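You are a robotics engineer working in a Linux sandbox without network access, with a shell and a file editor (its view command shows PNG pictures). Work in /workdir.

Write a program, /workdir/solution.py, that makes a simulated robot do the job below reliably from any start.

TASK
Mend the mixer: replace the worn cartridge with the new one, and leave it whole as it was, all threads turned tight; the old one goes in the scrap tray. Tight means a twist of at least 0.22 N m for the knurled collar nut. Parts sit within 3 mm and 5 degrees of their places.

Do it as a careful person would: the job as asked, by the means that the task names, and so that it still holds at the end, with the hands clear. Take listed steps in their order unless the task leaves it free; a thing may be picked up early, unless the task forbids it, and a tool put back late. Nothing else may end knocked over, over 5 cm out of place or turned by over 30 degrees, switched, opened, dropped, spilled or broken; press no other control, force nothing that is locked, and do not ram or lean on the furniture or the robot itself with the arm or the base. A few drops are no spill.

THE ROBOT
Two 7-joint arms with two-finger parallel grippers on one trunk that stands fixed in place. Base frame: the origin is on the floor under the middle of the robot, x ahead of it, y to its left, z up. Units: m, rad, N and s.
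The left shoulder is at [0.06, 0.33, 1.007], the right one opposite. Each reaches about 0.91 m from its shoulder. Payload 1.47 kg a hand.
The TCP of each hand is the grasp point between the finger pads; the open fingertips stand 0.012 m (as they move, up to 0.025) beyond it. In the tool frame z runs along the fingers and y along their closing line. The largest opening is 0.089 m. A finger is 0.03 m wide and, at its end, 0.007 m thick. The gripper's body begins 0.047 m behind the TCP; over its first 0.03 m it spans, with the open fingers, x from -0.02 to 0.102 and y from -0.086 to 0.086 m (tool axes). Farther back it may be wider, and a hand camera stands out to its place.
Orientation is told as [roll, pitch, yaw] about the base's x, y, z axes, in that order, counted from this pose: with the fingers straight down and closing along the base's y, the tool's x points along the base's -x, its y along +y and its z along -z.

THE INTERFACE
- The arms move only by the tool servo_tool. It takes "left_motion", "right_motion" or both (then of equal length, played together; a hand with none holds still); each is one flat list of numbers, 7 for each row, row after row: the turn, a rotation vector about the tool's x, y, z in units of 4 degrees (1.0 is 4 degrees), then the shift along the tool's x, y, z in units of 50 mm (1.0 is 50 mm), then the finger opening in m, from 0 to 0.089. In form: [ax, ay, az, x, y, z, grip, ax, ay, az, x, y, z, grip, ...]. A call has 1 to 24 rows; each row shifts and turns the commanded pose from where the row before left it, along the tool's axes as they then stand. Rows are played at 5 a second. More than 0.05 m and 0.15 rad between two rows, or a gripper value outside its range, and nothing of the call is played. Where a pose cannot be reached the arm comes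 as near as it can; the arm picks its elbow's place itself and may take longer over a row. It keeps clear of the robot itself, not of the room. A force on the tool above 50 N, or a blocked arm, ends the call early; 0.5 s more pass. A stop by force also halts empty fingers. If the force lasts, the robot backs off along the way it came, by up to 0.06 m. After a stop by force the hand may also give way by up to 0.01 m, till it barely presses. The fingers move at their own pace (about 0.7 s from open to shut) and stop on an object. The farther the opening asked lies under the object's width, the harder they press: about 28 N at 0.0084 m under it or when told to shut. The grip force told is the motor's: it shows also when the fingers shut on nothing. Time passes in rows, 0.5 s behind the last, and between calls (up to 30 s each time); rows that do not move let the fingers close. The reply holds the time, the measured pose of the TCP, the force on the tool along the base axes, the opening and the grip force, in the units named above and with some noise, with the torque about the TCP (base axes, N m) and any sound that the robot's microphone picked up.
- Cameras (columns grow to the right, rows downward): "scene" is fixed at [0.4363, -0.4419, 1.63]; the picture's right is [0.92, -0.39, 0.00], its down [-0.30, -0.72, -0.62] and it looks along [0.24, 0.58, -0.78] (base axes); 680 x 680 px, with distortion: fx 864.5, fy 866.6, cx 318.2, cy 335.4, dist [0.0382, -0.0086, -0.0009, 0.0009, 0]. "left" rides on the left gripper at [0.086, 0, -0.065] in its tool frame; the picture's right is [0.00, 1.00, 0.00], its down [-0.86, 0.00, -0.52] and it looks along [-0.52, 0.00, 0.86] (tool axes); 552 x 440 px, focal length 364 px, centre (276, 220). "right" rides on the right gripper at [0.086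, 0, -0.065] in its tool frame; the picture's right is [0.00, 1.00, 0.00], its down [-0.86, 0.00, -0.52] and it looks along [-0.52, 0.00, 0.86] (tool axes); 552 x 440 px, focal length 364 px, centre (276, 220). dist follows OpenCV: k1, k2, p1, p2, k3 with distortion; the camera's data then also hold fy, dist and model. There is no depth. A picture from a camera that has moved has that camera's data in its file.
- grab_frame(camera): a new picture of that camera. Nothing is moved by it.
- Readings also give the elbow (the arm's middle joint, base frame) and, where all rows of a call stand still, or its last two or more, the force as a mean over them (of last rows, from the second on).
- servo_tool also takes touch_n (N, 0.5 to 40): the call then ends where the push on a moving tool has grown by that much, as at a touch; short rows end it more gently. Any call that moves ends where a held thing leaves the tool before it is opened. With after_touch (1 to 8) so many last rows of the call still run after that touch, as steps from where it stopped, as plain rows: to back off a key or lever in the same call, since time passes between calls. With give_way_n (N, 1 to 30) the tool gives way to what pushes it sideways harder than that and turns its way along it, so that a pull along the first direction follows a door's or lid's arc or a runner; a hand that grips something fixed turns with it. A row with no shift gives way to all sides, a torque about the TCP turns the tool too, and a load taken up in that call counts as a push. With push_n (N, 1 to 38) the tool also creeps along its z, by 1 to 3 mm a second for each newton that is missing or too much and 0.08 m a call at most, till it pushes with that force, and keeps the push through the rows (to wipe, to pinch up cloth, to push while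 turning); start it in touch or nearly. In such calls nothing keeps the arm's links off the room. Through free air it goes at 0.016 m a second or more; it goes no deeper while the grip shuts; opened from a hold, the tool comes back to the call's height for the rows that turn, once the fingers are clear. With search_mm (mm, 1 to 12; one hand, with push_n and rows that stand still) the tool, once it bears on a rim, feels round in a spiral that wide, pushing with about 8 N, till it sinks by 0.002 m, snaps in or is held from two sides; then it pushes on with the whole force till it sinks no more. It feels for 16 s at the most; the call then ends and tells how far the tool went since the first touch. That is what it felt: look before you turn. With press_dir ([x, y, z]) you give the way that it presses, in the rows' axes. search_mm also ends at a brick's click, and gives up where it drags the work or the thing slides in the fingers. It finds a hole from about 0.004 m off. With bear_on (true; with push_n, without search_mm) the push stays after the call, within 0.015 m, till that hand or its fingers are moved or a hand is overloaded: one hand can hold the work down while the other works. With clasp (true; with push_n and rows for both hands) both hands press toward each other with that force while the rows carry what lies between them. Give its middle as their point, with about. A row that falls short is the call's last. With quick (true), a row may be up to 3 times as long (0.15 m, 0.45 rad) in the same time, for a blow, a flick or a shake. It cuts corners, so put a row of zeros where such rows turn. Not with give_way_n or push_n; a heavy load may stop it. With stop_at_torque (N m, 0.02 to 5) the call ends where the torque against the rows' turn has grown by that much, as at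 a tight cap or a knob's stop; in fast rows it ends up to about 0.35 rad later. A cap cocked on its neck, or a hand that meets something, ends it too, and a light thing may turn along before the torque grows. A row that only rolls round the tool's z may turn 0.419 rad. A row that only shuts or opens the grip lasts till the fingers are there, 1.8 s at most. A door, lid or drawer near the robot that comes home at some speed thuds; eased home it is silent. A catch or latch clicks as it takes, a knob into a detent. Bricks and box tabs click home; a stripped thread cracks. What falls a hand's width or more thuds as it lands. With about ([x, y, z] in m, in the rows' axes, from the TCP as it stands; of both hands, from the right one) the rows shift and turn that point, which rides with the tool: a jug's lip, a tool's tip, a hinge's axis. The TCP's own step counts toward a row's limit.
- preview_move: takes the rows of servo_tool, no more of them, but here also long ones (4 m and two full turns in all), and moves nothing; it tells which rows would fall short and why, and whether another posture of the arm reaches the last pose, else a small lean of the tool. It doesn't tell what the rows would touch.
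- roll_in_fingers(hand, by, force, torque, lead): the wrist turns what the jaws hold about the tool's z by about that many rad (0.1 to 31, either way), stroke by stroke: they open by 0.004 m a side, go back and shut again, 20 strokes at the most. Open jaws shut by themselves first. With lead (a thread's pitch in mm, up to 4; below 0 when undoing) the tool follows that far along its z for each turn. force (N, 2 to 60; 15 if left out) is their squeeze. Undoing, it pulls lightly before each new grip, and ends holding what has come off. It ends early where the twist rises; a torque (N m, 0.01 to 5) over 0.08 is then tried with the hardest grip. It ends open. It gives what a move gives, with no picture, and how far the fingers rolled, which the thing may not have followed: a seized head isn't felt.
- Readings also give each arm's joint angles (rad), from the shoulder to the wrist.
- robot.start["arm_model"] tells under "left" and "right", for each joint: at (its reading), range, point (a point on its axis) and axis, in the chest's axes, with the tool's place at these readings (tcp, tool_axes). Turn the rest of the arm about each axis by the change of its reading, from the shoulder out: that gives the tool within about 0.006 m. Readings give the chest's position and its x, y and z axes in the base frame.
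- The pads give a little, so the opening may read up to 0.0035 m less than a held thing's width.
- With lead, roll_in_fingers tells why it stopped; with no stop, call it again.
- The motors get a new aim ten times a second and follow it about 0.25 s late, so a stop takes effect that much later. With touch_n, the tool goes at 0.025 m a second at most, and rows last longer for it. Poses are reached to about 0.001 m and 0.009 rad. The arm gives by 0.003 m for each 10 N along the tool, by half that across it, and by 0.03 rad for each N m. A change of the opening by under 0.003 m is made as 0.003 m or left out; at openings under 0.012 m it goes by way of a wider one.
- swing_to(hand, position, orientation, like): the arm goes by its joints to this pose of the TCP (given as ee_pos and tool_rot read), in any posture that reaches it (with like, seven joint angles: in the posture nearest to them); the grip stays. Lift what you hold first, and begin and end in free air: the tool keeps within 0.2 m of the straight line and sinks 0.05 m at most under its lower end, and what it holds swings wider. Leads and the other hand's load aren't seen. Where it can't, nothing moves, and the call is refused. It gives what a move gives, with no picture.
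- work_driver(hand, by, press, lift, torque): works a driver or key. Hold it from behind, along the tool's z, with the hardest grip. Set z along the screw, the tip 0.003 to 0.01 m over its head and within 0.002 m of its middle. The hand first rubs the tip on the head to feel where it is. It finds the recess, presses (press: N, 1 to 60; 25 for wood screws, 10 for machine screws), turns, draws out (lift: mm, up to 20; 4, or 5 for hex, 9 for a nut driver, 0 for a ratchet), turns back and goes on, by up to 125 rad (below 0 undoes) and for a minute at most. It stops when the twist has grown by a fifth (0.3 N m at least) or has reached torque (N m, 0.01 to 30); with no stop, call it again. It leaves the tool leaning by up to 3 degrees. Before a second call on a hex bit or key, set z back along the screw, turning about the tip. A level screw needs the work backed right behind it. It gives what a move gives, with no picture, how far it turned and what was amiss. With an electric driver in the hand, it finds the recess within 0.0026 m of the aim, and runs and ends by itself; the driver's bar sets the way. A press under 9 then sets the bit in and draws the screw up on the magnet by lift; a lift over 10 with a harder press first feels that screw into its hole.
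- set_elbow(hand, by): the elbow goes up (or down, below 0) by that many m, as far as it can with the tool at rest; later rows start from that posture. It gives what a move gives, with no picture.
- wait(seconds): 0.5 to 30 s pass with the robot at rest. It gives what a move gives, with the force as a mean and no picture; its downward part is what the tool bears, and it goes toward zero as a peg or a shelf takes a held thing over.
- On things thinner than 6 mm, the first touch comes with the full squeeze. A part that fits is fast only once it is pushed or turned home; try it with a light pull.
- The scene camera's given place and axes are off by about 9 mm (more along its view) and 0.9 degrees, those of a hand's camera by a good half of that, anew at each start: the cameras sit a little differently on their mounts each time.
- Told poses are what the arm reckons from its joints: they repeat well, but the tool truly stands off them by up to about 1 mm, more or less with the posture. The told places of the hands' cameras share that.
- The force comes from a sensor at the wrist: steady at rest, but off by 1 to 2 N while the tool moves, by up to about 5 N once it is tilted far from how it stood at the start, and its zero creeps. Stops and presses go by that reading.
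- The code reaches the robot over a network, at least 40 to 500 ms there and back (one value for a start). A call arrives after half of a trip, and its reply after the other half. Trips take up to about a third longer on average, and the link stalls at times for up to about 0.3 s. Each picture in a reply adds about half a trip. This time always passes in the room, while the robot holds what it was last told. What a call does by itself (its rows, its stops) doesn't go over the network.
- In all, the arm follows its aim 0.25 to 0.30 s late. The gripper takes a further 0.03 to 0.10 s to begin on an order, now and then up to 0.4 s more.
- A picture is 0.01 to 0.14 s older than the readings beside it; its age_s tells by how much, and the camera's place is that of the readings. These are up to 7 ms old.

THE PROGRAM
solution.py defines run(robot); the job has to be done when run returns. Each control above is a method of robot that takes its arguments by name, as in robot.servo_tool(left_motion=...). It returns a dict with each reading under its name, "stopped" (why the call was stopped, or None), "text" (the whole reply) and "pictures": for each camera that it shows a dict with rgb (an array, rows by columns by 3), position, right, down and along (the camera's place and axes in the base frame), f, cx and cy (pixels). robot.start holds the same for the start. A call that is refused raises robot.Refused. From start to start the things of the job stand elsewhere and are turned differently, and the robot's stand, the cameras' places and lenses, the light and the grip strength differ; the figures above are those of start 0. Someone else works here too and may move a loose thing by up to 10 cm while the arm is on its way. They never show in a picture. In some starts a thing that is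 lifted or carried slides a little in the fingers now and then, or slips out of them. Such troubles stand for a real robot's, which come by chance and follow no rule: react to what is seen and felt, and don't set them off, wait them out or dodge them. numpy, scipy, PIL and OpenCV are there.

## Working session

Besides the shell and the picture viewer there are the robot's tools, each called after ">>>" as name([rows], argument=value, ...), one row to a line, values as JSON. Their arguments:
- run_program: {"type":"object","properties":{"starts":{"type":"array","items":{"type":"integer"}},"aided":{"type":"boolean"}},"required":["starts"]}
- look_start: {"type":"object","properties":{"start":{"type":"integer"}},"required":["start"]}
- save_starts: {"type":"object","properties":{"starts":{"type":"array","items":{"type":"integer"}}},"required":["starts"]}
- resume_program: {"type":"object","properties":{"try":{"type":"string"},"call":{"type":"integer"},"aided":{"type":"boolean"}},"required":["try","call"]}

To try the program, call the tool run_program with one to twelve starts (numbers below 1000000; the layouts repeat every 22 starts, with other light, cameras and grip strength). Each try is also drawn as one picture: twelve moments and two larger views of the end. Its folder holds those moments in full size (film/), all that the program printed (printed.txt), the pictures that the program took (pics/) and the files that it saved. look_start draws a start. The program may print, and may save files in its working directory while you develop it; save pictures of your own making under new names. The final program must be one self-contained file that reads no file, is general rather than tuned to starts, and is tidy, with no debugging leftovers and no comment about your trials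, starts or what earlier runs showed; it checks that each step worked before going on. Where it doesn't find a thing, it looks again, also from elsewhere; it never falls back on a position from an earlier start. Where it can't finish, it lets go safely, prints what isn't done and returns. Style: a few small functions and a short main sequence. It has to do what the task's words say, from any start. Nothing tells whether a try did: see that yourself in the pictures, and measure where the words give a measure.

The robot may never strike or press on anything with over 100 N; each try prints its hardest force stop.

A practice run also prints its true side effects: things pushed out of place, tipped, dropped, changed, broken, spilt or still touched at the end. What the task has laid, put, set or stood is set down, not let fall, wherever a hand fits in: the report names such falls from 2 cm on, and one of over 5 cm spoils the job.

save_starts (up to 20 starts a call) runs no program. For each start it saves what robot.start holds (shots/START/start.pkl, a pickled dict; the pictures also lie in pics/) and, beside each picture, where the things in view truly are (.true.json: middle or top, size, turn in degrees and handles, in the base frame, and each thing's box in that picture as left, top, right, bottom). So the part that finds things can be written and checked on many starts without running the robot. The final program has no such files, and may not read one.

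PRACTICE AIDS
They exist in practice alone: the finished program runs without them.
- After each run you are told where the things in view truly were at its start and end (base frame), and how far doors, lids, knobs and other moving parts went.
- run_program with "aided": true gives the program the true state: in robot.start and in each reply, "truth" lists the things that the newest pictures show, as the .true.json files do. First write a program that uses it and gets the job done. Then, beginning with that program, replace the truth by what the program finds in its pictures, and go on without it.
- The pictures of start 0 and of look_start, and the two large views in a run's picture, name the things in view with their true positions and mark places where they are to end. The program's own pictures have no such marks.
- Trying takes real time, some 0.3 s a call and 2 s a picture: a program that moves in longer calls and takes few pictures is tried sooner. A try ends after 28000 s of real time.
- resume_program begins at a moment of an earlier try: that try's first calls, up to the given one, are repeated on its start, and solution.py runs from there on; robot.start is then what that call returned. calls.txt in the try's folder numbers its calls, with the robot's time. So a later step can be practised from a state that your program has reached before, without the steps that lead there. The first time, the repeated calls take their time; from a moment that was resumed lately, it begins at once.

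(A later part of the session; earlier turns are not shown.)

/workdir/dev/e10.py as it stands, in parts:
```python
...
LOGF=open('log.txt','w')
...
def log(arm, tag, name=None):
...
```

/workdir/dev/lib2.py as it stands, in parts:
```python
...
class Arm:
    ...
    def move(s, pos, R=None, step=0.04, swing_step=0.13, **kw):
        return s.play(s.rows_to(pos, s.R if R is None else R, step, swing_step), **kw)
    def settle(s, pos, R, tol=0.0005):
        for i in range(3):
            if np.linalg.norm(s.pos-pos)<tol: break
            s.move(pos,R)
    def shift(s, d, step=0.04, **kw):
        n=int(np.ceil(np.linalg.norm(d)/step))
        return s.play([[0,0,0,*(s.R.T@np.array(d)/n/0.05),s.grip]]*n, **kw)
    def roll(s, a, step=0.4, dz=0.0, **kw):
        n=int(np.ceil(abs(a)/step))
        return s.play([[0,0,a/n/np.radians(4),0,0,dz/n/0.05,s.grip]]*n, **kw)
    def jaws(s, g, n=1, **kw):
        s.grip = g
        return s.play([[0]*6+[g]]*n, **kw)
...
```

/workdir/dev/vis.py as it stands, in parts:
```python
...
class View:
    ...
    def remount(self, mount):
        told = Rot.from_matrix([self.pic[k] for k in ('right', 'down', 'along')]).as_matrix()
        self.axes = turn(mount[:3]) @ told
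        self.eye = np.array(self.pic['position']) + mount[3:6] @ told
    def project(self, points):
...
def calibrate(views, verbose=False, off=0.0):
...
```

View /tmp/m.png

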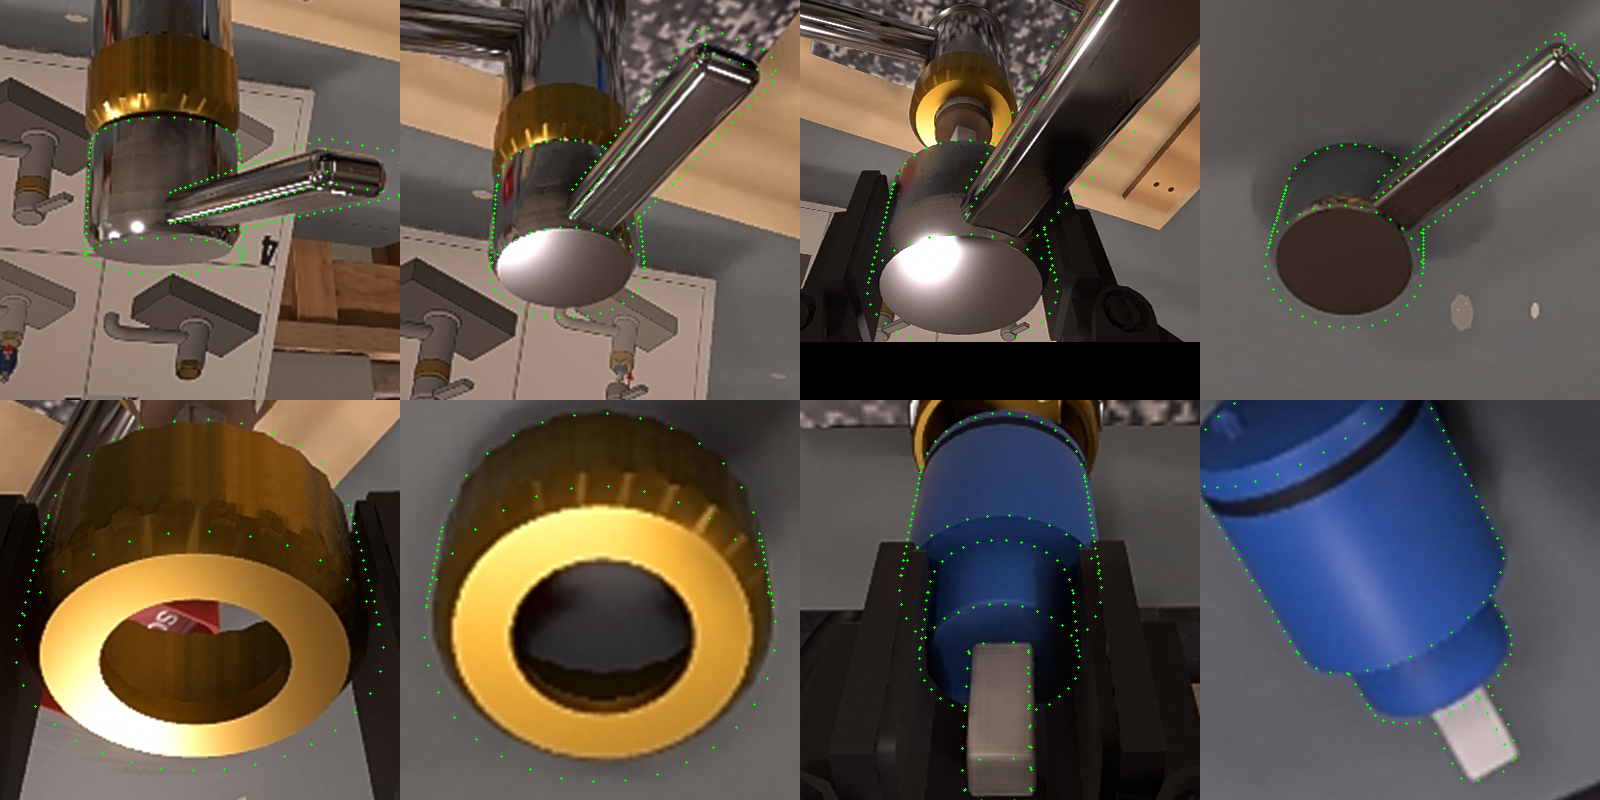

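```bash
cd /workdir; mkdir -p src; cat > src/a_geometry.py <<'E'
import itertools
from collections import namedtuple

import cv2
import numpy as np
from scipy.optimize import least_squares
from scipy.spatial import ConvexHull
from scipy.spatial.transform import Rotation

X, Y, UP = np.eye(3)


# ---------------------------------------------------------------- geometry

def unit(v):
    return v / np.maximum(np.linalg.norm(v, axis=-1, keepdims=True), 1e-12)


def wrap(angle):
    return (angle + np.pi) % (2 * np.pi) - np.pi


def turn(rotvec):
    return Rotation.from_rotvec(rotvec).as_matrix()


def rotvec(R):
    return Rotation.from_matrix(R).as_rotvec()


def pose(place=(0, 0, 0), R=np.eye(3)):
    T = np.eye(4)
    T[:3, :3], T[:3, 3] = R, place
    return T


def yawed(angle):
    return pose(R=turn(UP * angle))


def apply(T, points):
    return np.asarray(points) @ T[:3, :3].T + T[:3, 3]


def inverse(T):
    return pose(-T[:3, 3] @ T[:3, :3], T[:3, :3].T)


def bearing(v):
    return np.arctan2(v[..., 1], v[..., 0])


def tilt(T):
    return np.arccos(np.clip(T[2, 2], -1, 1))


def circle(count):
    return np.arange(count) * 2 * np.pi / count


def along(a, b, step):
    """Points on the line from a to b, each followed by the line's direction."""
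    n = int(np.clip(np.linalg.norm(b - a) / step, 1, 24))
    return np.c_[a + np.outer((np.arange(n) + 0.5) / n, b - a), np.tile(unit(b - a), (n, 1))]


class Solid:
    """A convex body between two polygons. It serves to find edges, to hide them and as an obstacle."""

    def __init__(self, low, high, rims=(True, True), is_round=False, frame=np.eye(4)):
        self.low, self.high, self.is_round, self.frame = low, high, is_round, frame
        self.corners = apply(frame, np.r_[low, high])
        self.planes = np.unique(ConvexHull(self.corners).equations.round(6), axis=0)
        lines = [(a, b) for rim, shows in zip((low, high), rims) if shows for a, b in zip(rim, np.roll(rim, 1, 0))]
        if not is_round and any(rims):
            lines += zip(low, high)
        self.creases = np.concatenate([along(a, b, 0.003) for a, b in lines] + [np.zeros((0, 6))])

    def edges(self, eye):
        """Points and directions of the creases and of the contour as seen from eye."""
        edges = [self.creases]
        if self.is_round:
            eye = apply(inverse(self.frame), eye)
            (r0, _, z0), (r1, _, z1) = self.low[0], self.high[0]
            cosine = (r0 + (r1 - r0) * (eye[2] - z0) / (z1 - z0)) / max(np.hypot(*eye[:2]), 1e-9)
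            for side in (-1, 1) if abs(cosine) < 1 and z1 - z0 > 0.002 else ():
                angle = bearing(eye) + side * np.arccos(cosine)
                out = np.array([np.cos(angle), np.sin(angle), 0])
                edges.append(along(r0 * out + z0 * UP, r1 * out + z1 * UP, 0.0025))
        edges = np.concatenate(edges)
        return np.c_[apply(self.frame, edges[:, :3]), edges[:, 3:] @ self.frame[:3, :3].T]

    def hides(self, points, eye):
        normals, offsets = self.planes[:, :3], self.planes[:, 3] + 0.0002
        rate = (eye - points) @ normals.T
        meets = -(points @ normals.T + offsets) / np.where(np.abs(rate) < 1e-12, 1e-12, rate)
        return np.where(rate < 0, meets, 0).max(1).clip(0) < np.where(rate >= 0, meets, 1).min(1)

    def distance(self, points):
        if self.is_round:
            p = apply(inverse(self.frame), points)
            (r0, _, z0), (r1, _, z1) = self.low[0], self.high[0]
            gaps = np.stack([np.hypot(p[..., 0], p[..., 1]) - max(r0, r1), np.maximum(z0 - p[..., 2], p[..., 2] - z1)], -1)
            return np.linalg.norm(gaps.clip(0), axis=-1) + gaps.max(-1).clip(None, 0)
        return (points @ self.planes[:, :3].T + self.planes[:, 3]).max(-1)


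def barrel(radius, z0, z1, top_radius=None, rims=(True, True), frame=np.eye(4)):
    ring = np.c_[np.cos(circle(28)), np.sin(circle(28)), np.zeros(28)]
    return Solid(radius * ring + z0 * UP, (top_radius or radius) * ring + z1 * UP, rims, True, frame)


def ring(radius, z):
    """A circular edge on a face or round a barrel."""
    return barrel(radius, z - 0.0001, z + 0.0001, rims=(False, True))


def block(x0, x1, y0, y1, z0, z1, rims=(True, True), frame=np.eye(4)):
    base = np.array([[x0, y0, 0], [x1, y0, 0], [x1, y1, 0], [x0, y1, 0]])
    return Solid(base + z0 * UP, base + z1 * UP, rims, frame=frame)

E
cat > src/c_vision.py <<'E'

# ---------------------------------------------------------------- seeing

class View:
    """One picture of a hand camera, with its edges and the fingers that hide part of it."""

    def __init__(self, picture, mount, blockers):
        self.picture, self.blockers = picture, blockers
        self.rgb = np.ascontiguousarray(picture['rgb'])
        self.size = np.array(self.rgb.shape[1::-1])
        self.K = np.array([[picture['f'], 0, picture['cx'] - 0.5],
                           [0, picture.get('fy', picture['f']), picture['cy'] - 0.5], [0, 0, 1.0]])
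        if 'dist' in picture:
            self.rgb = cv2.undistort(self.rgb, self.K, np.array(picture['dist'], float))
        self.smooth = cv2.GaussianBlur(self.rgb.astype(np.float32) / 255, (0, 0), 0.8)
        lab = cv2.cvtColor(self.smooth, cv2.COLOR_RGB2Lab)
        gx, gy = (cv2.Scharr(lab, cv2.CV_32F, dx, 1 - dx) / 32 for dx in (1, 0))
        self.tensor = np.dstack([(gx * gx).sum(2), (gx * gy).sum(2), (gy * gy).sum(2)])
        self.grain = 8 * np.percentile(self.tensor[..., 0] + self.tensor[..., 2], 30) + 0.1
        self.chamfer = None
        self.remount(mount)

    def remount(self, mount):
        """Correct the told camera pose by a turn and a shift in the camera's own axes."""
        told = Rotation.from_matrix([self.picture[k] for k in ('right', 'down', 'along')]).as_matrix()
        self.axes = turn(mount[:3]) @ told
        self.eye = np.array(self.picture['position']) + mount[3:] @ told

    def project(self, points):
        p = (points - self.eye) @ (self.K @ self.axes).T
        return p[..., :2] / np.maximum(p[..., 2:], 1e-3)

    def rays(self, pixels):
        pixels = np.asarray(pixels, float)
        return unit(np.concatenate([pixels, np.ones_like(pixels[..., :1])], -1) @ np.linalg.inv(self.K).T @ self.axes)

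    def on_level(self, pixels, z):
        rays = self.rays(pixels)
        return self.eye + rays * (z - self.eye[2]) / np.minimum(rays[..., 2:], -0.05)

    def outline(self, shape, T, others=()):
        """The shape's edge points in sight: their places, pixels and normals in the picture."""
        eye = apply(inverse(T), self.eye)
        edges = np.concatenate([solid.edges(eye) for solid in shape])
        for solid in shape:
            edges = edges[~solid.hides(edges[:, :3], eye)]
        points, ways = apply(T, edges[:, :3]), edges[:, 3:] @ T[:3, :3].T
        pixels = self.project(points)
        shows = np.all((pixels > 3) & (pixels < self.size - 4), axis=1)
        for solids, frame in [*self.blockers, *others]:
            for solid in solids:
                shows &= ~solid.hides(apply(inverse(frame), points), apply(inverse(frame), self.eye))
        step = self.project(points + 1e-4 * ways) - pixels
        return points[shows], pixels[shows], unit(step[shows, ::-1] * [1, -1])

    def edges_across(self, pixels, normals, reach):
        """Offsets and weights of the picture's edges that cross the normals, within reach pixels."""
        steps = np.arange(-reach - 1, reach + 2.0)
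        at = (pixels[:, None] + normals[:, None] * steps[:, None]).astype(np.float32)
        xx, xy, yy = cv2.remap(self.tensor, at[..., 0], at[..., 1], cv2.INTER_LINEAR).transpose(2, 0, 1)
        nx, ny = normals.T[:, :, None]
        across = (nx * nx * xx + 2 * nx * ny * xy + ny * ny * yy).clip(1e-9)
        weights = ((across - 4 * (xx + yy - across)) / (xx + yy + self.grain)).clip(0)[:, 1:-1]
        before, here, after = (np.sqrt(across[:, i:len(steps) - 2 + i]) for i in range(3))
        is_peak = (here >= before) & (here > after)
        refined = 0.5 * (before - after) / np.minimum(before - 2 * here + after, -1e-9)
        return steps[1:-1] + np.where(is_peak, refined, 0), weights * is_peak


def fit(shape, T, views, spread, reach=8, others=()):
    """Move a shape's pose onto the edges in the views. spread tells how far the pose may be off:
    (turns, shifts) about and along the axes of the base, or of the frame given as third item."""
    frame = spread[2] if len(spread) > 2 else np.eye(3)
    prior = np.diag(1 / np.r_[np.ones(3) * spread[0], np.ones(3) * spread[1]] ** 2)
    middle = np.concatenate([solid.corners for solid in shape]).mean(0)
    moved = np.zeros(6)
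    for reach in (reach, max(3, reach // 2), 3, 2):
        centre, found = apply(T, middle), []
        for view in views:
            points, pixels, normals = view.outline(shape, T, others)
            if len(points):
                ways = [np.cross(axis, points - centre) for axis in frame.T] + list(frame.T)
                slopes = [((view.project(points + 1e-5 * way) - pixels) * normals).sum(1) / 1e-5 for way in ways]
                found.append((np.array(slopes).T, *view.edges_across(pixels, normals, reach)))
        if not found:
            break
        slopes, offsets, weights = (np.concatenate(part) for part in zip(*found))
        step = np.zeros(6)
        for blur in np.geomspace(reach / 2, max(0.7, reach / 5), 8):
            near = weights * np.exp(-0.5 * ((offsets - (slopes @ step)[:, None]) / blur) ** 2)
            trusted = slopes.T / (near.sum(1) + 0.3) / (2 * blur) ** 2
            step = np.linalg.solve(trusted * near.sum(1) @ slopes + prior, trusted @ (near * offsets).sum(1) - prior @ moved)
        T = pose(centre + frame @ step[3:], turn(frame @ step[:3])) @ pose(-centre) @ T
        moved += step
    return T


def agreement(shape, T, view, others=()):
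    """The share of the shape's visible edge points that lie on an edge of the picture."""
    _, pixels, normals = view.outline(shape, T, others)
    if len(pixels) < 20:
        return 0.0
    offsets, weights = view.edges_across(pixels, normals, 3)
    return (weights * np.exp(-0.5 * (offsets / 1.2) ** 2)).max(1).mean()

E
cat > dev/data.py <<'E'
import sys,os,pickle,time,glob
for f in ('a_geometry','b_shapes','c_vision'):
    if os.path.exists(f'/workdir/src/{f}.py'): exec(compile(open(f'/workdir/src/{f}.py').read(),f,'exec'))
sys.path.insert(0,'/workdir/dev')
import vis as oldvis
np.set_printoptions(precision=4, suppress=True, linewidth=200)
def load(run,tags=None):
    cache=f'/tmp/cal_{os.path.basename(run)}.pkl'
    st,S=pickle.load(open(run+'/shots.pkl','rb'))
    if os.path.exists(cache): m=pickle.load(open(cache,'rb'))
    else:
        vs=[s for s in S if s['tag']=='cal']+[st['left']]+[s for s in S if s['tag'] in('new','cart')][:3]
        m,_=oldvis.calibrate([oldvis.View({**s,'cx':s['cx']-0.5,'cy':s['cy']-0.5}) for s in vs]); pickle.dump(m,open(cache,'wb'))
    V=[View(s,m if s.get('side','left')=='left' else np.zeros(6),[(fingers(s['gap']),pose(s['tcp'],s['R']))] if 'fingers' in globals() else []) if tags is None or s['tag'] in tags else None for s in S]
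    return S,V,m
def tr(s,key):
    return [t for t in s['truth'] if key in t['name']][0]
def true_pose(t,h,back=0.0):
    R=turn(UP*np.radians(t['yaw']+90))
    if t['tilt']>80: R=R@turn([0,-np.pi/2,0])
    return pose(np.array(t['centre'])+R@[back,0,-h/2],R)
def draw(view, items, centre, half=90, size=400, text=''):
    c = view.project(np.asarray(centre)) if len(centre)==3 else centre
    zoom=size/2/half
    A = np.array([[zoom, 0, zoom * (half - c[0])], [0, zoom, zoom * (half - c[1])]])
    im = cv2.warpAffine(view.rgb, A, (size,) * 2, flags=cv2.INTER_CUBIC)
    for model, T in items:
        _, px, n = view.outline(model, T)
        for p in px @ A[:, :2].T + A[:, 2]:
            cv2.circle(im, (int(round(p[0])), int(round(p[1]))), 1, (0, 255, 0), -1)
    cv2.putText(im,text,(3,14),0,0.45,(255,255,0),1)
    return im
save=oldvis.save
E
cat > /tmp/a.py <<'E'
exec(open('dev/data.py').read())
S,V,m=load('runs/012_start22'); S2,V2,m2=load('runs/012_start23')
def scan(pairs,shape,rs,zs,name):
    out=np.zeros((len(rs),len(zs)))
    for a,r in enumerate(rs):
        for b,z in enumerate(zs):
            s=[ring(r,z)]; t=[]
            for v,T in pairs:
                _,px,n=v.outline(s,T,[(shape,T)])
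                if len(px)<3: continue
                o,w=v.edges_across(px,n,2); t+=list((w*np.exp(-0.5*(o/0.6)**2)).max(1))
            out[a,b]=np.sum(t)/len(pairs)/28
    a,b=np.unravel_index(out.argmax(),out.shape); print(name,'r',round(rs[a],4),'z',round(zs[b],4),out.max().round(2))
NUT=[barrel(0.0253,0,0.019,rims=(1,0)),barrel(0.0253,0.019,0.024,0.0205,rims=(0,1)),ring(0.0128,0.024)]
def poses(key,h,back,shape,groups):
    P=[]
    for SS,VV,idx in groups:
        T0=true_pose(tr(SS[idx[0]],key),h,back); T=fit(shape,T0,[VV[i] for i in idx],([0.002,0.002,0.05],[0.003,0.003,0.003]))
        print(key,idx,(T[:3,3]-T0[:3,3])*1000,[round(agreement(shape,T,VV[i]),2) for i in idx]); P+=[(VV[i],T) for i in idx]
    return P
print([(i,s['tag']) for i,s in enumerate(S2) if s['tag'] in('nut','lever','new')])
P=poses('nut',0.024,0,NUT,[(S,V,[32,33,34,35]),(S2,V2,[32,33,34,35]),(S,V,[10]),(S2,V2,[10])])
g=lambda a,b,s=0.00025: np.arange(a,b+1e-9,s)
scan(P,[],g(0.019,0.022),g(0.0225,0.0255,0.0005),'top'); scan(P,[],g(0.0115,0.014),g(0.0225,0.0255,0.0005),'hole'); scan(P,[barrel(0.023,0.001,0.019)],g(0.024,0.0265),g(-0.001,0.002,0.0005),'bottom')
H=pose((-0.024,0,0.0285),turn([0,0.15,0]))
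LEVER=[barrel(0.024,0,0.032,rims=(1,0)),barrel(0.024,0.032,0.036,0.0205,rims=(0,1))]
P=poses('lever',0.044,0.036,LEVER,[(S,V,[0,1,2,3,4,5,6]),(S2,V2,[0,1,2,3,4,5,6]),(S,V,[40,41,42,43])])
scan(P,[],g(0.019,0.022),g(0.034,0.038,0.0005),'top'); scan(P,[barrel(0.022,0.001,0.03)],g(0.023,0.025),g(-0.001,0.002,0.0005),'bottom')
from scipy.optimize import minimize
def handle(x): return [block(-x[0],0,-x[1],x[1],-x[2],0,frame=pose((-0.022,0,x[3]),turn([0,x[4]*10,0])))]
def cost(x,s=1.0):
    t=0
    for v,T in P:
        _,px,n=v.outline(handle(x),T,[(LEVER,T)])
        if len(px)<3: continue
        o,w=v.edges_across(px,n,4); t+=(w*np.exp(-0.5*(o/s)**2)).max(1).mean()
    return -t/len(P)
x=np.array([0.072,0.008,0.007,0.032,0.015])
for s in (2,1):
    r=minimize(cost,x,args=(s,),method='Nelder-Mead',options=dict(initial_simplex=np.r_[[x],x+np.eye(5)*0.001],maxfev=150)); x=r.x; print(x,r.fun)
ims=[draw(P[i][0],[(LEVER+handle(x),P[i][1])],apply(P[i][1],[-0.035,0,0.025]),half=90) for i in (1,4,5,15)]
save('/tmp/m.png',ims,4)
E
time python3 /tmp/a.py
```

```text
[(22, 'new'), (23, 'new'), (24, 'new'), (32, 'nut'), (33, 'nut'), (34, 'nut'), (40, 'lever'), (41, 'lever'), (42, 'lever')]
nut [32, 33, 34, 35] [ 0.5138 -0.5409  0.7999] [np.float64(0.55), np.float64(0.61), np.float64(0.52), np.float64(0.48)]
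nut [32, 33, 34, 35] [-0.4832  1.4944  2.0229] [np.float64(0.72), np.float64(0.49), np.float64(0.49), np.float64(0.46)]
nut [10] [ 0.1068 -0.5843  1.4298] [np.float64(0.36)]
nut [10] [ 0.9636 -0.0153 -1.9995] [np.float64(0.36)]
top r 0.0218 z 0.023 0.54
hole r 0.0135 z 0.0225 0.64
bottom r 0.0253 z -0.001 0.27
lever [0, 1, 2, 3, 4, 5, 6] [ 0.4088 -0.694  -1.7312] [np.float64(0.52), np.float64(0.47), np.float64(0.46), np.float64(0.54), np.float64(0.5), np.float64(0.39), np.float64(0.44)]
lever [0, 1, 2, 3, 4, 5, 6] [-0.0068  0.164  -0.2873] [np.float64(0.51), np.float64(0.48), np.float64(0.39), np.float64(0.48), np.float64(0.48), np.float64(0.43), np.float64(0.47)]
lever [40, 41, 42, 43] [ 0.0725 -0.3976 -1.6013] [np.float64(0.54), np.float64(0.49), np.float64(0.66), np.float64(0.66)]
top r 0.0213 z 0.0355 0.56
bottom r 0.0242 z 0.0015 0.2
[0.0723 0.0057 0.0071 0.0332 0.0157] -0.7336525662198286
[0.0727 0.0056 0.0064 0.0332 0.016 ] -0.5751336184903667
real	0m8.520s
user	0m7.719s
sys	0m0.972s
```

View /tmp/m.png

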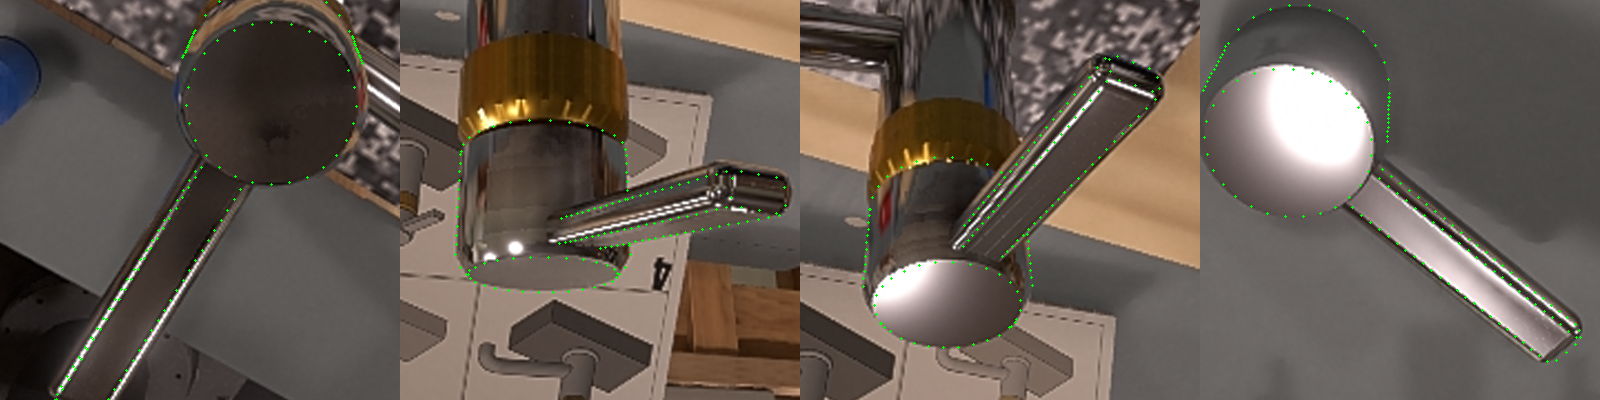

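```bash
cd /workdir; cat > src/b_shapes.py <<'E'

# ---------------------------------------------------------------- the things of the job

NONE, LOW, HIGH = (False, False), (True, False), (False, True)


def rod(a, b, radius):
    way = unit(np.subtract(b, a))
    side = unit(np.cross(way, [0.3, 0.4, 0.5]))
    return barrel(radius, 0, np.linalg.norm(np.subtract(b, a)), rims=NONE, frame=pose(a, np.c_[side, np.cross(way, side), way]))


HANDLE = pose((-0.022, 0, 0.0292), turn(0.15 * Y))
LEVER = [barrel(0.024, 0, 0.032, rims=LOW), barrel(0.024, 0.032, 0.0355, 0.0212, HIGH),
         block(-0.073, 0, -0.0055, 0.0055, -0.004, 0.004, frame=HANDLE),
         *(rod(apply(HANDLE, [0, y, 0]), apply(HANDLE, [-0.071, y, 0]), 0.004) for y in (-0.0042, 0.0042))]
NUT = [barrel(0.0253, 0, 0.0195, rims=LOW), barrel(0.0253, 0.0195, 0.024, 0.0215, HIGH), ring(0.0133, 0.024), ring(0.0215, 0)]
CARTRIDGE = [barrel(0.0175, 0.005, 0.039), barrel(0.0125, 0.039, 0.054), block(-0.0045, 0.0045, -0.0045, 0.0045, 0.054, 0.074)]
SLAB = block(-0.05, 0.05, -0.1, 0.1, 0.012, 0.05, HIGH)
MIXER = [SLAB, barrel(0.023, 0.05, 0.132, rims=NONE), barrel(0.021, 0.132, 0.146, rims=HIGH),
         rod((0, 0, 0.085), (0, -0.15, 0.105), 0.011), rod((0, -0.15, 0.105), (0, -0.178, 0.095), 0.011), rod((0, -0.176, 0.1), (0, -0.176, 0.075), 0.011)]
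BOARD = [block(-0.065, 0.135, -0.29, 0.29, 0, 0.012, HIGH), block(-0.045, 0.075, 0.22, 0.26, 0.012, 0.022, HIGH)]
TRAY = [block(-0.055, 0.055, -0.055, 0.055, 0, 0.028, HIGH)]


def tip_reach(gap):
    """How far the fingertips stand beyond the TCP at this opening."""
    return np.interp(gap, [0.024, 0.035, 0.05, 0.07, 0.089], [0.025, 0.0244, 0.0229, 0.0186, 0.012])


def fingers(gap):
    """The two fingers in the tool frame."""
    def section(z, thick, side):
        return np.array([[x, side * (gap / 2 + y), z] for x, y in [(-0.016, 0), (0.016, 0), (0.016, thick), (-0.016, thick)]])
    tip = tip_reach(gap)
    return [Solid(section(tip - 0.06, 0.035, side), section(tip, 0.008, side)) for side in (-1, 1)]

E
cat > /tmp/a.py <<'E'
exec(open('dev/data.py').read())
S,V,m=load('runs/012_start22')
T=pose((0.68,0.12,0.74)); ims=[]
for i in (1,2,3,4,14,30):
    v=V[i]; F=v.blockers[0]; v.blockers=[]
    ims.append(draw(v,[(MIXER+BOARD,T),(TRAY,T@pose((0.075,-0.232,0.012))),F],np.array([276,220]),half=276,size=552)[56:496])
for i in (13,26,9):
    v=V[i]; F=v.blockers[0]; v.blockers=[]
    ims.append(draw(v,[F],np.array([276,220]),half=276,size=552)[56:496])
save('/tmp/m.png',ims,3)
E
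time python3 /tmp/a.py
```

```text
real	0m2.803s
user	0m2.656s
sys	0m0.398s
```

View /tmp/m.png

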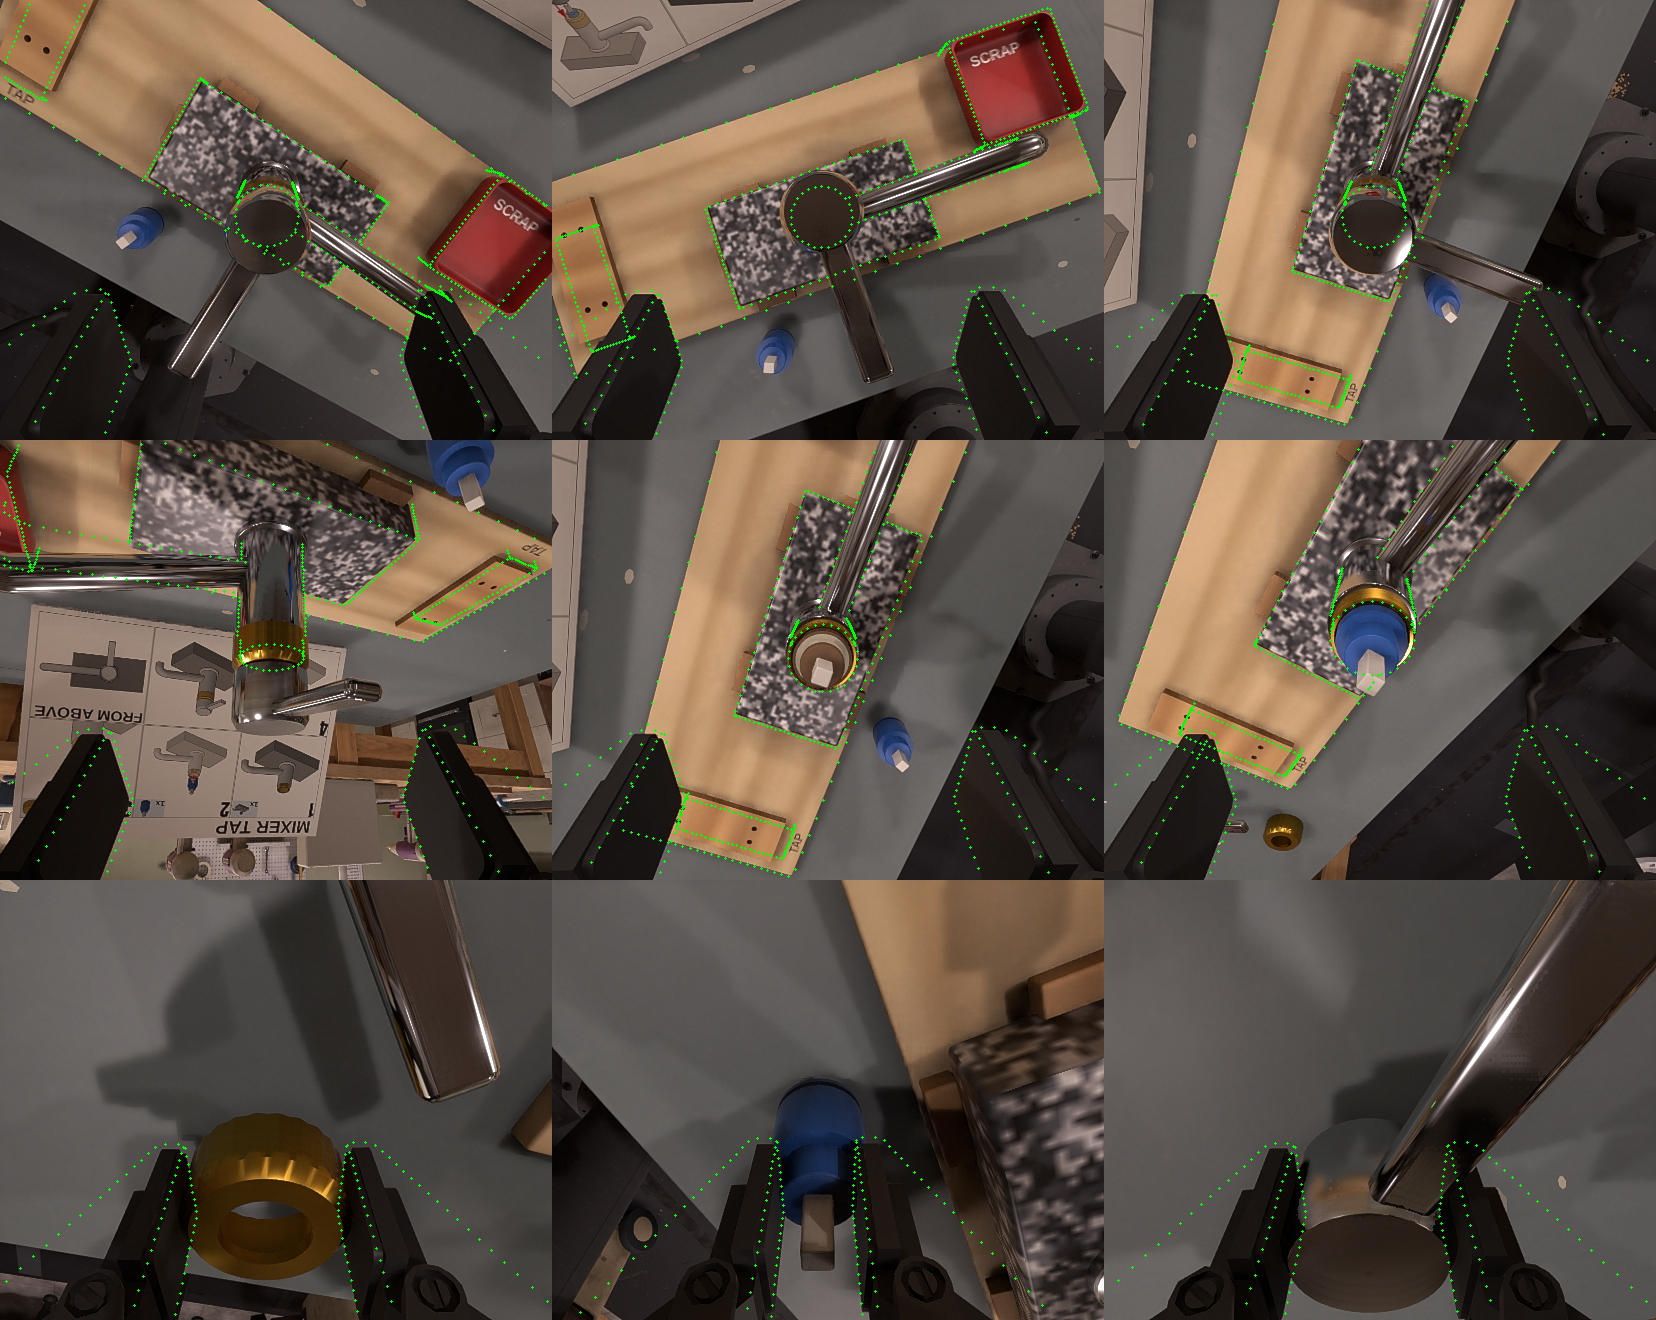

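```bash
cd /workdir; cat > /tmp/a.py <<'E'
exec(open('dev/data.py').read())
from scipy.optimize import minimize
runs=['runs/012_start22','runs/012_start23']+sorted(glob.glob('runs/011_start*'))
P=[];PB=[];PO=[]
for run in runs:
    S,V,m=load(run,('cal','old','seated'))
    c=tr(S[0],'nut')['centre']; T0=pose((c[0],c[1],0.74))
    vs=[v for v,s in zip(V,S) if s['tag']=='cal']
    TOP=[barrel(0.0253,0.132,0.1515,rims=LOW),barrel(0.024,0.159,0.191,rims=NONE),barrel(0.024,0.191,0.1945,0.0212,HIGH)]
    Ts=fit([SLAB],T0,vs,([0.001,0.001,0.05],0.003),others=[(TOP+MIXER[1:],T0)])
    Tt=fit(TOP,T0,vs,(0.001,0.003))
    Tb=fit(BOARD[:1],T0,vs,([0.001,0.001,0.05],0.003),others=[(TOP+MIXER,T0)])
    print(run,'slab',((Ts-T0)[:3,3]*1000).round(1),np.degrees(bearing(Ts[:3,0])).round(2),'top',((Tt-T0)[:3,3]*1000).round(1),'board',((Tb-T0)[:3,3]*1000).round(1))
    P+=[(v,T0) for v in vs]; PO+=[(v,T0) for v,s in zip(V,S) if s['tag'] in('old','seated')]
pickle.dump((P,PO),open('/tmp/P.pkl','wb'))
def opt(build,x,P,others,d=0.002,ss=(3,1.2),n=200):
    def cost(x,s):
        t=0
        for v,T in P:
            _,px,nn=v.outline(build(x),T,[(others,T)])
            if len(px)<3: continue
            o,w=v.edges_across(px,nn,int(2*s+1)); t+=(w*np.exp(-0.5*(o/s)**2)).max(1).mean()
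        return -t/len(P)
    x=np.array(x,float)
    for s in ss:
        r=minimize(cost,x,args=(s,),method='Nelder-Mead',options=dict(initial_simplex=np.r_[[x],x+np.eye(len(x))*d],maxfev=n)); x=r.x; d/=2
    print(x,r.fun); return x
for v,_ in P+PO: v.blockers=[]
x=opt(lambda x:[rod((0,-0.03,x[0]),(0,-0.15,x[1]),x[2])],[0.094,0.115,0.011],P[:12],TOP,n=80)
x=opt(lambda x:[block(x[0],x[1],x[2],x[3],0.012,0.022,HIGH)],[-0.04,0.11,0.215,0.265],P[:12]+PO,TOP,n=80)
x=opt(lambda x:[barrel(x[0],0.06,0.125,rims=NONE)],[0.023],P[:12],TOP,n=30,d=0.001)
E
time python3 /tmp/a.py
```

```text
runs/012_start22 slab [ 0.7 -0.9 -2.5] -0.12 top [ 0.4 -0.7 -1.7] board [ 0.7 -1.3 -1. ]
runs/012_start23 slab [ 0.4 -0.1 -0.8] 0.09 top [ 0.1  0.1 -0.3] board [ 0.4 -0.6  1.3]
runs/011_start1 slab [-0.5  0.2 -2.7] 0.04 top [-0.3  0.2 -2. ] board [-0.5  0.1 -0.8]
runs/011_start13 slab [-0.1  0.2 -3.8] 0.02 top [ 0.1 -0.  -2.7] board [-0.1  0.4 -1.8]
runs/011_start14 slab [ 1.8  0.3 -2.9] 0.14 top [ 1.5  0.3 -2. ] board [ 1.8 -0.1 -1.1]
runs/011_start7 slab [-0.3  0.  -2.1] -0.01 top [-0.3  0.  -1.2] board [-0.4 -0.1 -0.4]
runs/011_start8 slab [-0.3  1.3 -2.9] -0.02 top [-0.2  0.9 -1.7] board [-0.3  1.6 -1. ]
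[0.0968 0.1213 0.0029] -0.613249502440439
[-0.0346  0.1043  0.2161  0.2707] -0.46145626668586076
[0.0242] -0.3160843522195385
real	0m18.026s
user	0m24.210s
sys	0m1.697s
```

```bash
cd /workdir; grep -n -E 'grab' runs/012_start22/calls.txt | sed -n '29p;37,38p;46p'; cat > /tmp/a.py <<'E'
exec(open('dev/data.py').read())
P,PO=pickle.load(open('/tmp/P.pkl','rb'))
SP=[rod((0,0,0.088),(0,-0.158,0.115),0.011),rod((0,-0.158,0.115),(0,-0.176,0.104),0.011),rod((0,-0.176,0.106),(0,-0.176,0.085),0.011)]
ims=[]
for k in (5,11,12+6,12+7,12+14,12+4):
    v,T=P[k]; v.blockers=[]
    ims.append(draw(v,[(SP,T)],apply(T,[0,-0.11,0.1]),half=170,size=500))
save('/tmp/m.png',ims,3)
E
time python3 /tmp/a.py
```

```text
170:170 249.3 s grab_frame
200:200 287.2 s grab_frame
206:206 295.0 s grab_frame
318:318 490.2 s grab_frame
real	0m1.503s
user	0m1.174s
sys	0m0.458s
```

View /tmp/m.png

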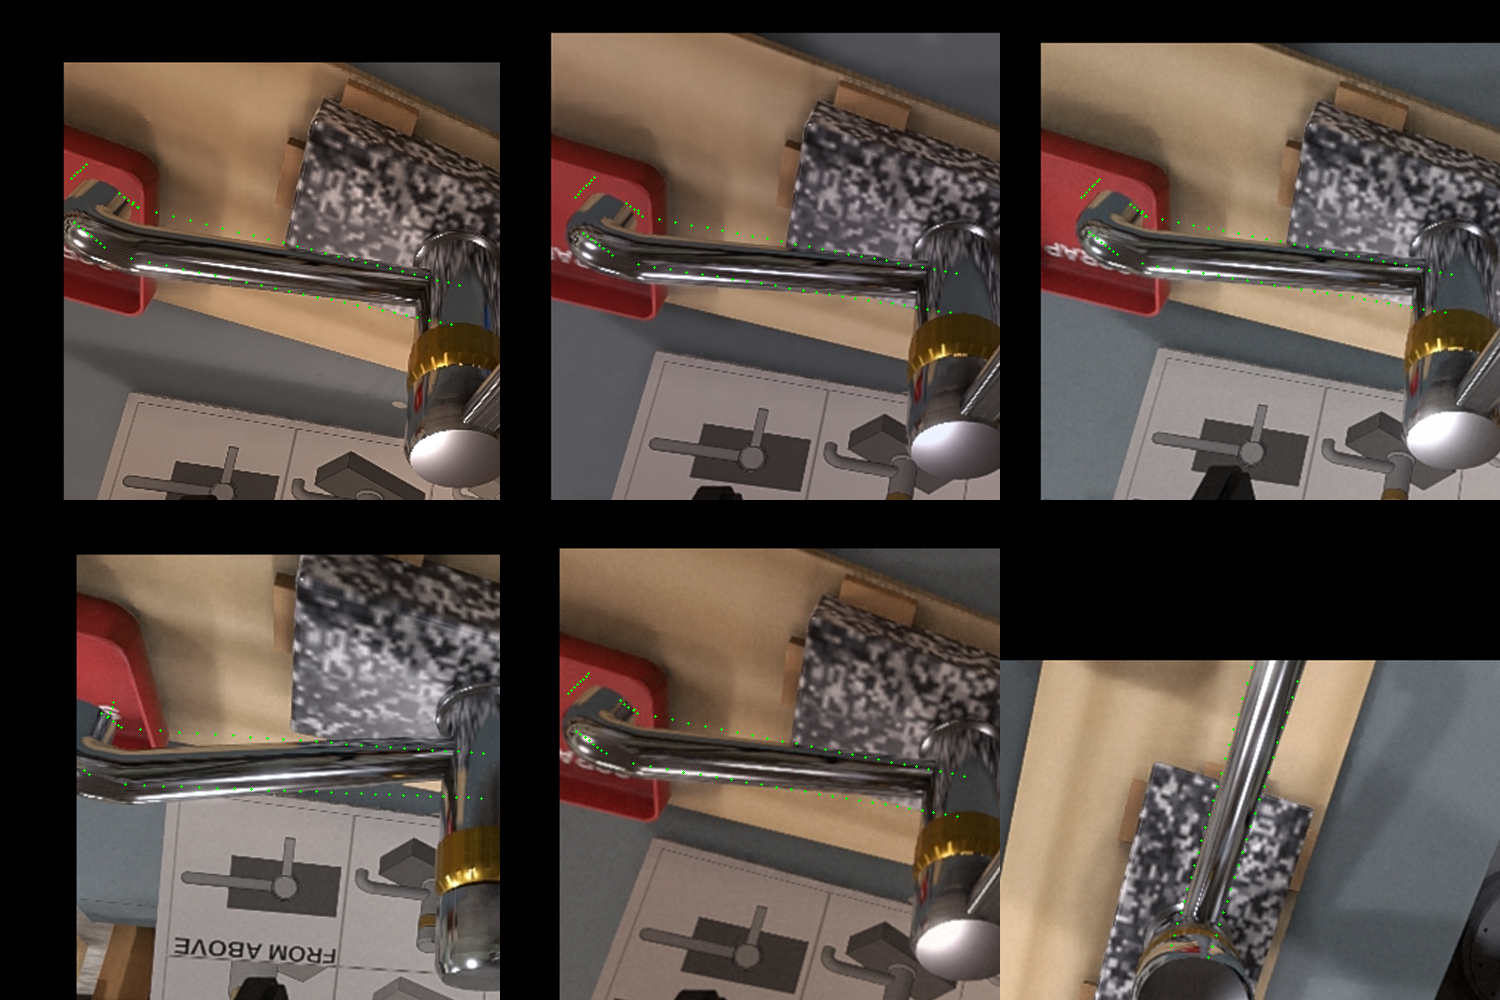

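```bash
cd /workdir; python3 - <<'E'
s=open('src/b_shapes.py').read()
a=s.index('SLAB ='); b=s.index('TRAY =')
s=s[:a]+'''SLAB = block(-0.05, 0.05, -0.1, 0.1, 0.012, 0.0485, HIGH)
MIXER = [SLAB, barrel(0.024, 0.0485, 0.132, rims=NONE), barrel(0.021, 0.132, 0.146, rims=HIGH),
         rod((0, 0, 0.08), (0, -0.15, 0.124), 0.01), rod((0, -0.15, 0.124), (0, -0.178, 0.116), 0.01),
         rod((0, -0.173, 0.12), (0, -0.17, 0.088), 0.011)]
BOARD = [block(-0.065, 0.135, -0.29, 0.29, 0, 0.012, HIGH), block(-0.035, 0.105, 0.216, 0.27, 0.012, 0.022, HIGH)]
'''+s[b:]
open('src/b_shapes.py','w').write(s)
E
sed -n '1,/^def run/p' dev/e10.py | sed '$d' > dev/log.py
cat > dev/e12.py <<'E'
def run(robot):
    L=Arm(robot,'left'); L.grip=0; p0=L.pos.copy(); R0=L.R.copy(); tip=p0-[0,0,0.062]
    for d,tl in [((1,0),0),((0,1.5),0),((2,0),0),((0,-3),0),((0,0),3),((0,0),6)]:
        Q=turn([0,np.radians(tl),0]); p=tip+Q@(p0-tip)+np.array([*d,0])/1000
        L.move(p,Q@R0); L.settle(p,Q@R0)
        L.shift([0,0,-0.046],step=0.003,touch_n=4); L.jaws(0,3); log(L,f'{d} {tl}','new')
        if L.pos[2]>0.925:
            r=L.jaws(0,3,push_n=8,search_mm=5); log(L,'  search','new'); print('   ',[x for x in r['text'].split('\n') if not x.startswith(('left_','right_','t:','chest'))],file=LOGF)
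        L.shift([0,0,p0[2]-L.pos[2]],step=0.01)
    for yaw in (6,12,40):
        L.move(p0,turn(UP*np.radians(yaw))@R0); L.settle(p0,L.R)
        L.shift([0,0,-0.046],step=0.003,touch_n=4); L.jaws(0,3); log(L,f'yaw {yaw}','new')
        if yaw==40:
            for k in range(3):
                L.roll(0.5,step=0.06,push_n=4,stop_at_torque=0.08); log(L,'  turn','new')
        L.shift([0,0,p0[2]-L.pos[2]],step=0.01)
E
cat dev/lib2.py dev/log.py dev/e12.py > solution.py
```

```text
(no output)
```

>>> resume_program(try="012_start22", call=170, aided=true)

```text
start 22: the program ran to its end; ended at 357 s after 56 calls; force stops 0; side effects: tap cartridge is still touched; picture: runs/014_start22/film.png
truly, at the start (base frame, m): new cartridge middle [0.575, 0.206, 0.777], turned -23.0 degrees; knurled collar nut middle [0.68, 0.12, 0.884], turned -90.0 degrees; tap lever middle [0.644, 0.12, 0.921], turned -90.0 degrees; scrap tray inside top [0.755, -0.112, 0.756], turned -90.0 degrees
truly, at the end (base frame, m): new cartridge middle [0.68, 0.121, 0.932], turned -96.0 degrees; knurled collar nut middle [0.585, 0.496, 0.752], turned 8.0 degrees; tap lever middle [0.684, 0.506, 0.762], turned -47.0 degrees; worn cartridge middle [0.755, -0.119, 0.792], turned -105.0 degrees; scrap tray inside top [0.755, -0.112, 0.756], turned -90.0 degrees; mixer tap middle [0.681, 0.077, 0.819], turned -90.0 degrees; tap kit board middle [0.715, 0.12, 0.751], turned -90.0 degrees; scrap tray middle [0.755, -0.112, 0.766], turned -90.0 degrees; tap leaflet middle [1.009, 0.139, 0.873], turned -83.0 degrees
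truly, parts that move: laser bracket slides from 0 (shut) to 160 (open) mm: -0 at the start, -0 to -0 on the way, -0 at the end
```

```bash
cd /workdir; cat > dev/lg <<'E'
#!/bin/bash
d=$(ls -d /workdir/runs/* | tail -1); [ -n "$1" ] && d=$(ls -d /workdir/runs/*$1 | tail -1)
sed 's/  */ /g; s/STOP stopped in/STOP/' $d/log.txt | cut -c1-${2:-250}
E
chmod +x dev/lg; dev/lg
```

```text
(1, 0) 0 t255 p[0.6806 0.1198 0.9468] h-0 g0.0250 F[-0.6 -0. -0. ] T[ 0.03 -0.03 0. ] | [0.681, 0.12, 0.917] y-90.0 t0 rel[ 0.4 -0.1 29.8] -90
 search t267 p[0.6806 0.1209 0.9189] h-1 g0.0250 F[-1.8 0.8 5.8] T[0.02 0.03 0. ] | [0.681, 0.121, 0.889] y-91.0 t0 rel[ 0.1 -0.4 29.9] -90 STOP row 3 (left hand): it sank and bears again, or is
 ["left joints allow a turn about the tool's z of: [3.491, -3.142]", 'the left tool went since the first touch: [0.0, 0.0011, 0.0]', 'stopped in row 3 (left hand): it sank and bears again, or is held from two sides; the commanded pose is now the meas
(0, 1.5) 0 t278 p[0.6803 0.1203 0.919 ] h-0 g0.0250 F[ 0.4 -0.8 0.7] T[ 0. -0.08 0. ] | [0.681, 0.121, 0.889] y-90.0 t1 rel[ 0.8 -0.6 30. ] -90
(2, 0) 0 t284 p[0.6819 0.1191 0.9481] h-0 g0.0250 F[-0.4 0. -0.2] T[0.11 0.03 0. ] | [0.682, 0.119, 0.918] y-90.0 t0 rel[ 0.3 0. 30.1] -90
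 search t287 p[0.6807 0.1198 0.919 ] h-1 g0.0250 F[-1.1 0.8 2. ] T[0.03 0.02 0.01] | [0.681, 0.12, 0.889] y-91.0 t1 rel[ 0.5 -0.1 30. ] -90 STOP row 3 (left hand): it sank and bears again, or is
 ["left joints allow a turn about the tool's z of: [3.491, -3.142]", 'the left tool went since the first touch: [-0.0011, 0.0002, -0.0288]', 'stopped in row 3 (left hand): it sank and bears again, or is held from two sides; the commanded pose is now 
(0, -3) 0 t293 p[0.6809 0.1161 0.9487] h-0 g0.0250 F[-0. -0.2 0.2] T[0.01 0. 0. ] | [0.681, 0.116, 0.919] y-90.0 t0 rel[ 0.1 0. 29.7] -90
 search t302 p[0.6803 0.1198 0.9186] h-0 g0.0250 F[-0.1 -0.1 5.3] T[0.07 0.05 0.01] | [0.681, 0.12, 0.889] y-90.0 t0 rel[ 0.3 -0.1 29.6] -90 STOP row 3 (left hand): it sank and bears again, or is
 ["left joints allow a turn about the tool's z of: [3.491, -3.142]", 'the left tool went since the first touch: [-0.0006, 0.0035, -0.03]', 'stopped in row 3 (left hand): it sank and bears again, or is held from two sides; the commanded pose is now th
(0, 0) 3 t309 p[0.6828 0.12 0.9239] h-0 g0.0250 F[ 0.9 1.5 -1.6] T[ 0.2 -0.1 -0.01] | [0.682, 0.12, 0.894] y-90.0 t3 rel[ 0.5 0.1 29.9] -90
(0, 0) 6 t320 p[0.6864 0.1203 0.9341] h0 g0.0250 F[-0.6 -0.3 -0.7] T[0.07 0.01 0. ] | [0.683, 0.12, 0.905] y-90.0 t6 rel[-0.3 0.3 29.3] -90
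 search t326 p[0.6833 0.1203 0.9187] h0 g0.0250 F[-1.6 -0.3 5.6] T[0.06 0. 0. ] | [0.681, 0.12, 0.889] y-90.0 t2 rel[ 0.3 0.3 29.8] -90 STOP row 3 (left hand): it sank and bears again, or is
 ["left joints allow a turn about the tool's z of: [3.491, -2.967]", 'the left tool went since the first touch: [-0.003, -0.0001, -0.0148]', 'stopped in row 3 (left hand): it sank and bears again, or is held from two sides; the commanded pose is now 
yaw 6 t332 p[0.6801 0.12 0.9471] h6 g0.0250 F[-0.2 -0.1 0. ] T[0.06 0.04 0. ] | [0.681, 0.12, 0.918] y-84.0 t3 rel[ 0.8 0.1 29.1] -90
yaw 12 t339 p[0.6799 0.1194 0.9461] h12 g0.0250 F[-0.3 0. 0. ] T[ 0.04 -0.06 0. ] | [0.68, 0.12, 0.917] y-78.0 t3 rel[ 0.2 -0.5 29.1] -90
yaw 40 t349 p[0.6798 0.1196 0.9226] h40 g0.0250 F[-0.1 -0.9 0.7] T[0.02 0.01 0. ] | [0.68, 0.12, 0.893] y-55.0 t2 rel[ 0.5 -0.1 29.6] -95
 turn t352 p[0.6797 0.12 0.9225] h11 g0.0250 F[-1.4 -0.9 2.8] T[0.06 0.11 0.02] | [0.68, 0.12, 0.893] y-83.0 t2 rel[ 0.2 0.1 29.5] -94
 turn t354 p[0.6802 0.1202 0.9189] h-2 g0.0250 F[ 0.6 -0.4 0.6] T[ 0.06 -0.09 0.06] | [0.68, 0.12, 0.889] y-96.0 t1 rel[-0. 0.4 29.9] -94 STOP row 6 (left hand): the torque grew by the amount 
 turn t355 p[0.6803 0.1203 0.9189] h-3 g0.0250 F[ 0.5 -0.1 0.6] T[ 0.01 -0.12 0.06] | [0.681, 0.121, 0.889] y-96.0 t1 rel[ 0.8 -0.5 29.9] -93 STOP row 2 (left hand): the torque grew by the amount 
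```

```bash
cd /workdir; cat > dev/e13.py <<'E'
def run(robot):
    L=Arm(robot,'left'); L.grip=0; p0=L.pos.copy(); R0=L.R.copy(); tip=p0-[0,0,0.025]
    for d,tl,yaw in [((1,0),0,0),((-1,1),0,0),((0,-3),0,0),((0,0),5,0),((0,0),0,6),((0,0),0,-20)]:
        Q=turn([0,np.radians(tl),0])@turn(UP*np.radians(yaw)); p=tip+Q@(p0-tip)+np.array([*d,0])/1000
        L.move(p,Q@R0); L.settle(p,Q@R0)
        L.shift([0,0,-0.044],step=0.003,touch_n=4); L.jaws(0,3); log(L,f'{d} {tl} {yaw}','lever')
        if L.pos[2]>0.928:
            r=L.jaws(0,3,push_n=8,search_mm=5); log(L,'  search','lever')
        log(L,'     c','new')
        L.shift([0,0,p0[2]-L.pos[2]],step=0.01,touch_n=10)
    L.move(p0,R0); L.settle(p0,R0); L.shift([0,0,-0.044],step=0.003,touch_n=4)
    for f in (10,20,28):
        L.jaws(0,8,push_n=f); log(L,f'push {f}','lever')
    L.shift([0,0,0.012],step=0.002,touch_n=6); log(L,'pull','lever'); log(L,'     c','new')
E
cat dev/lib2.py dev/log.py dev/e13.py > solution.py
```

```text
(no output)
```

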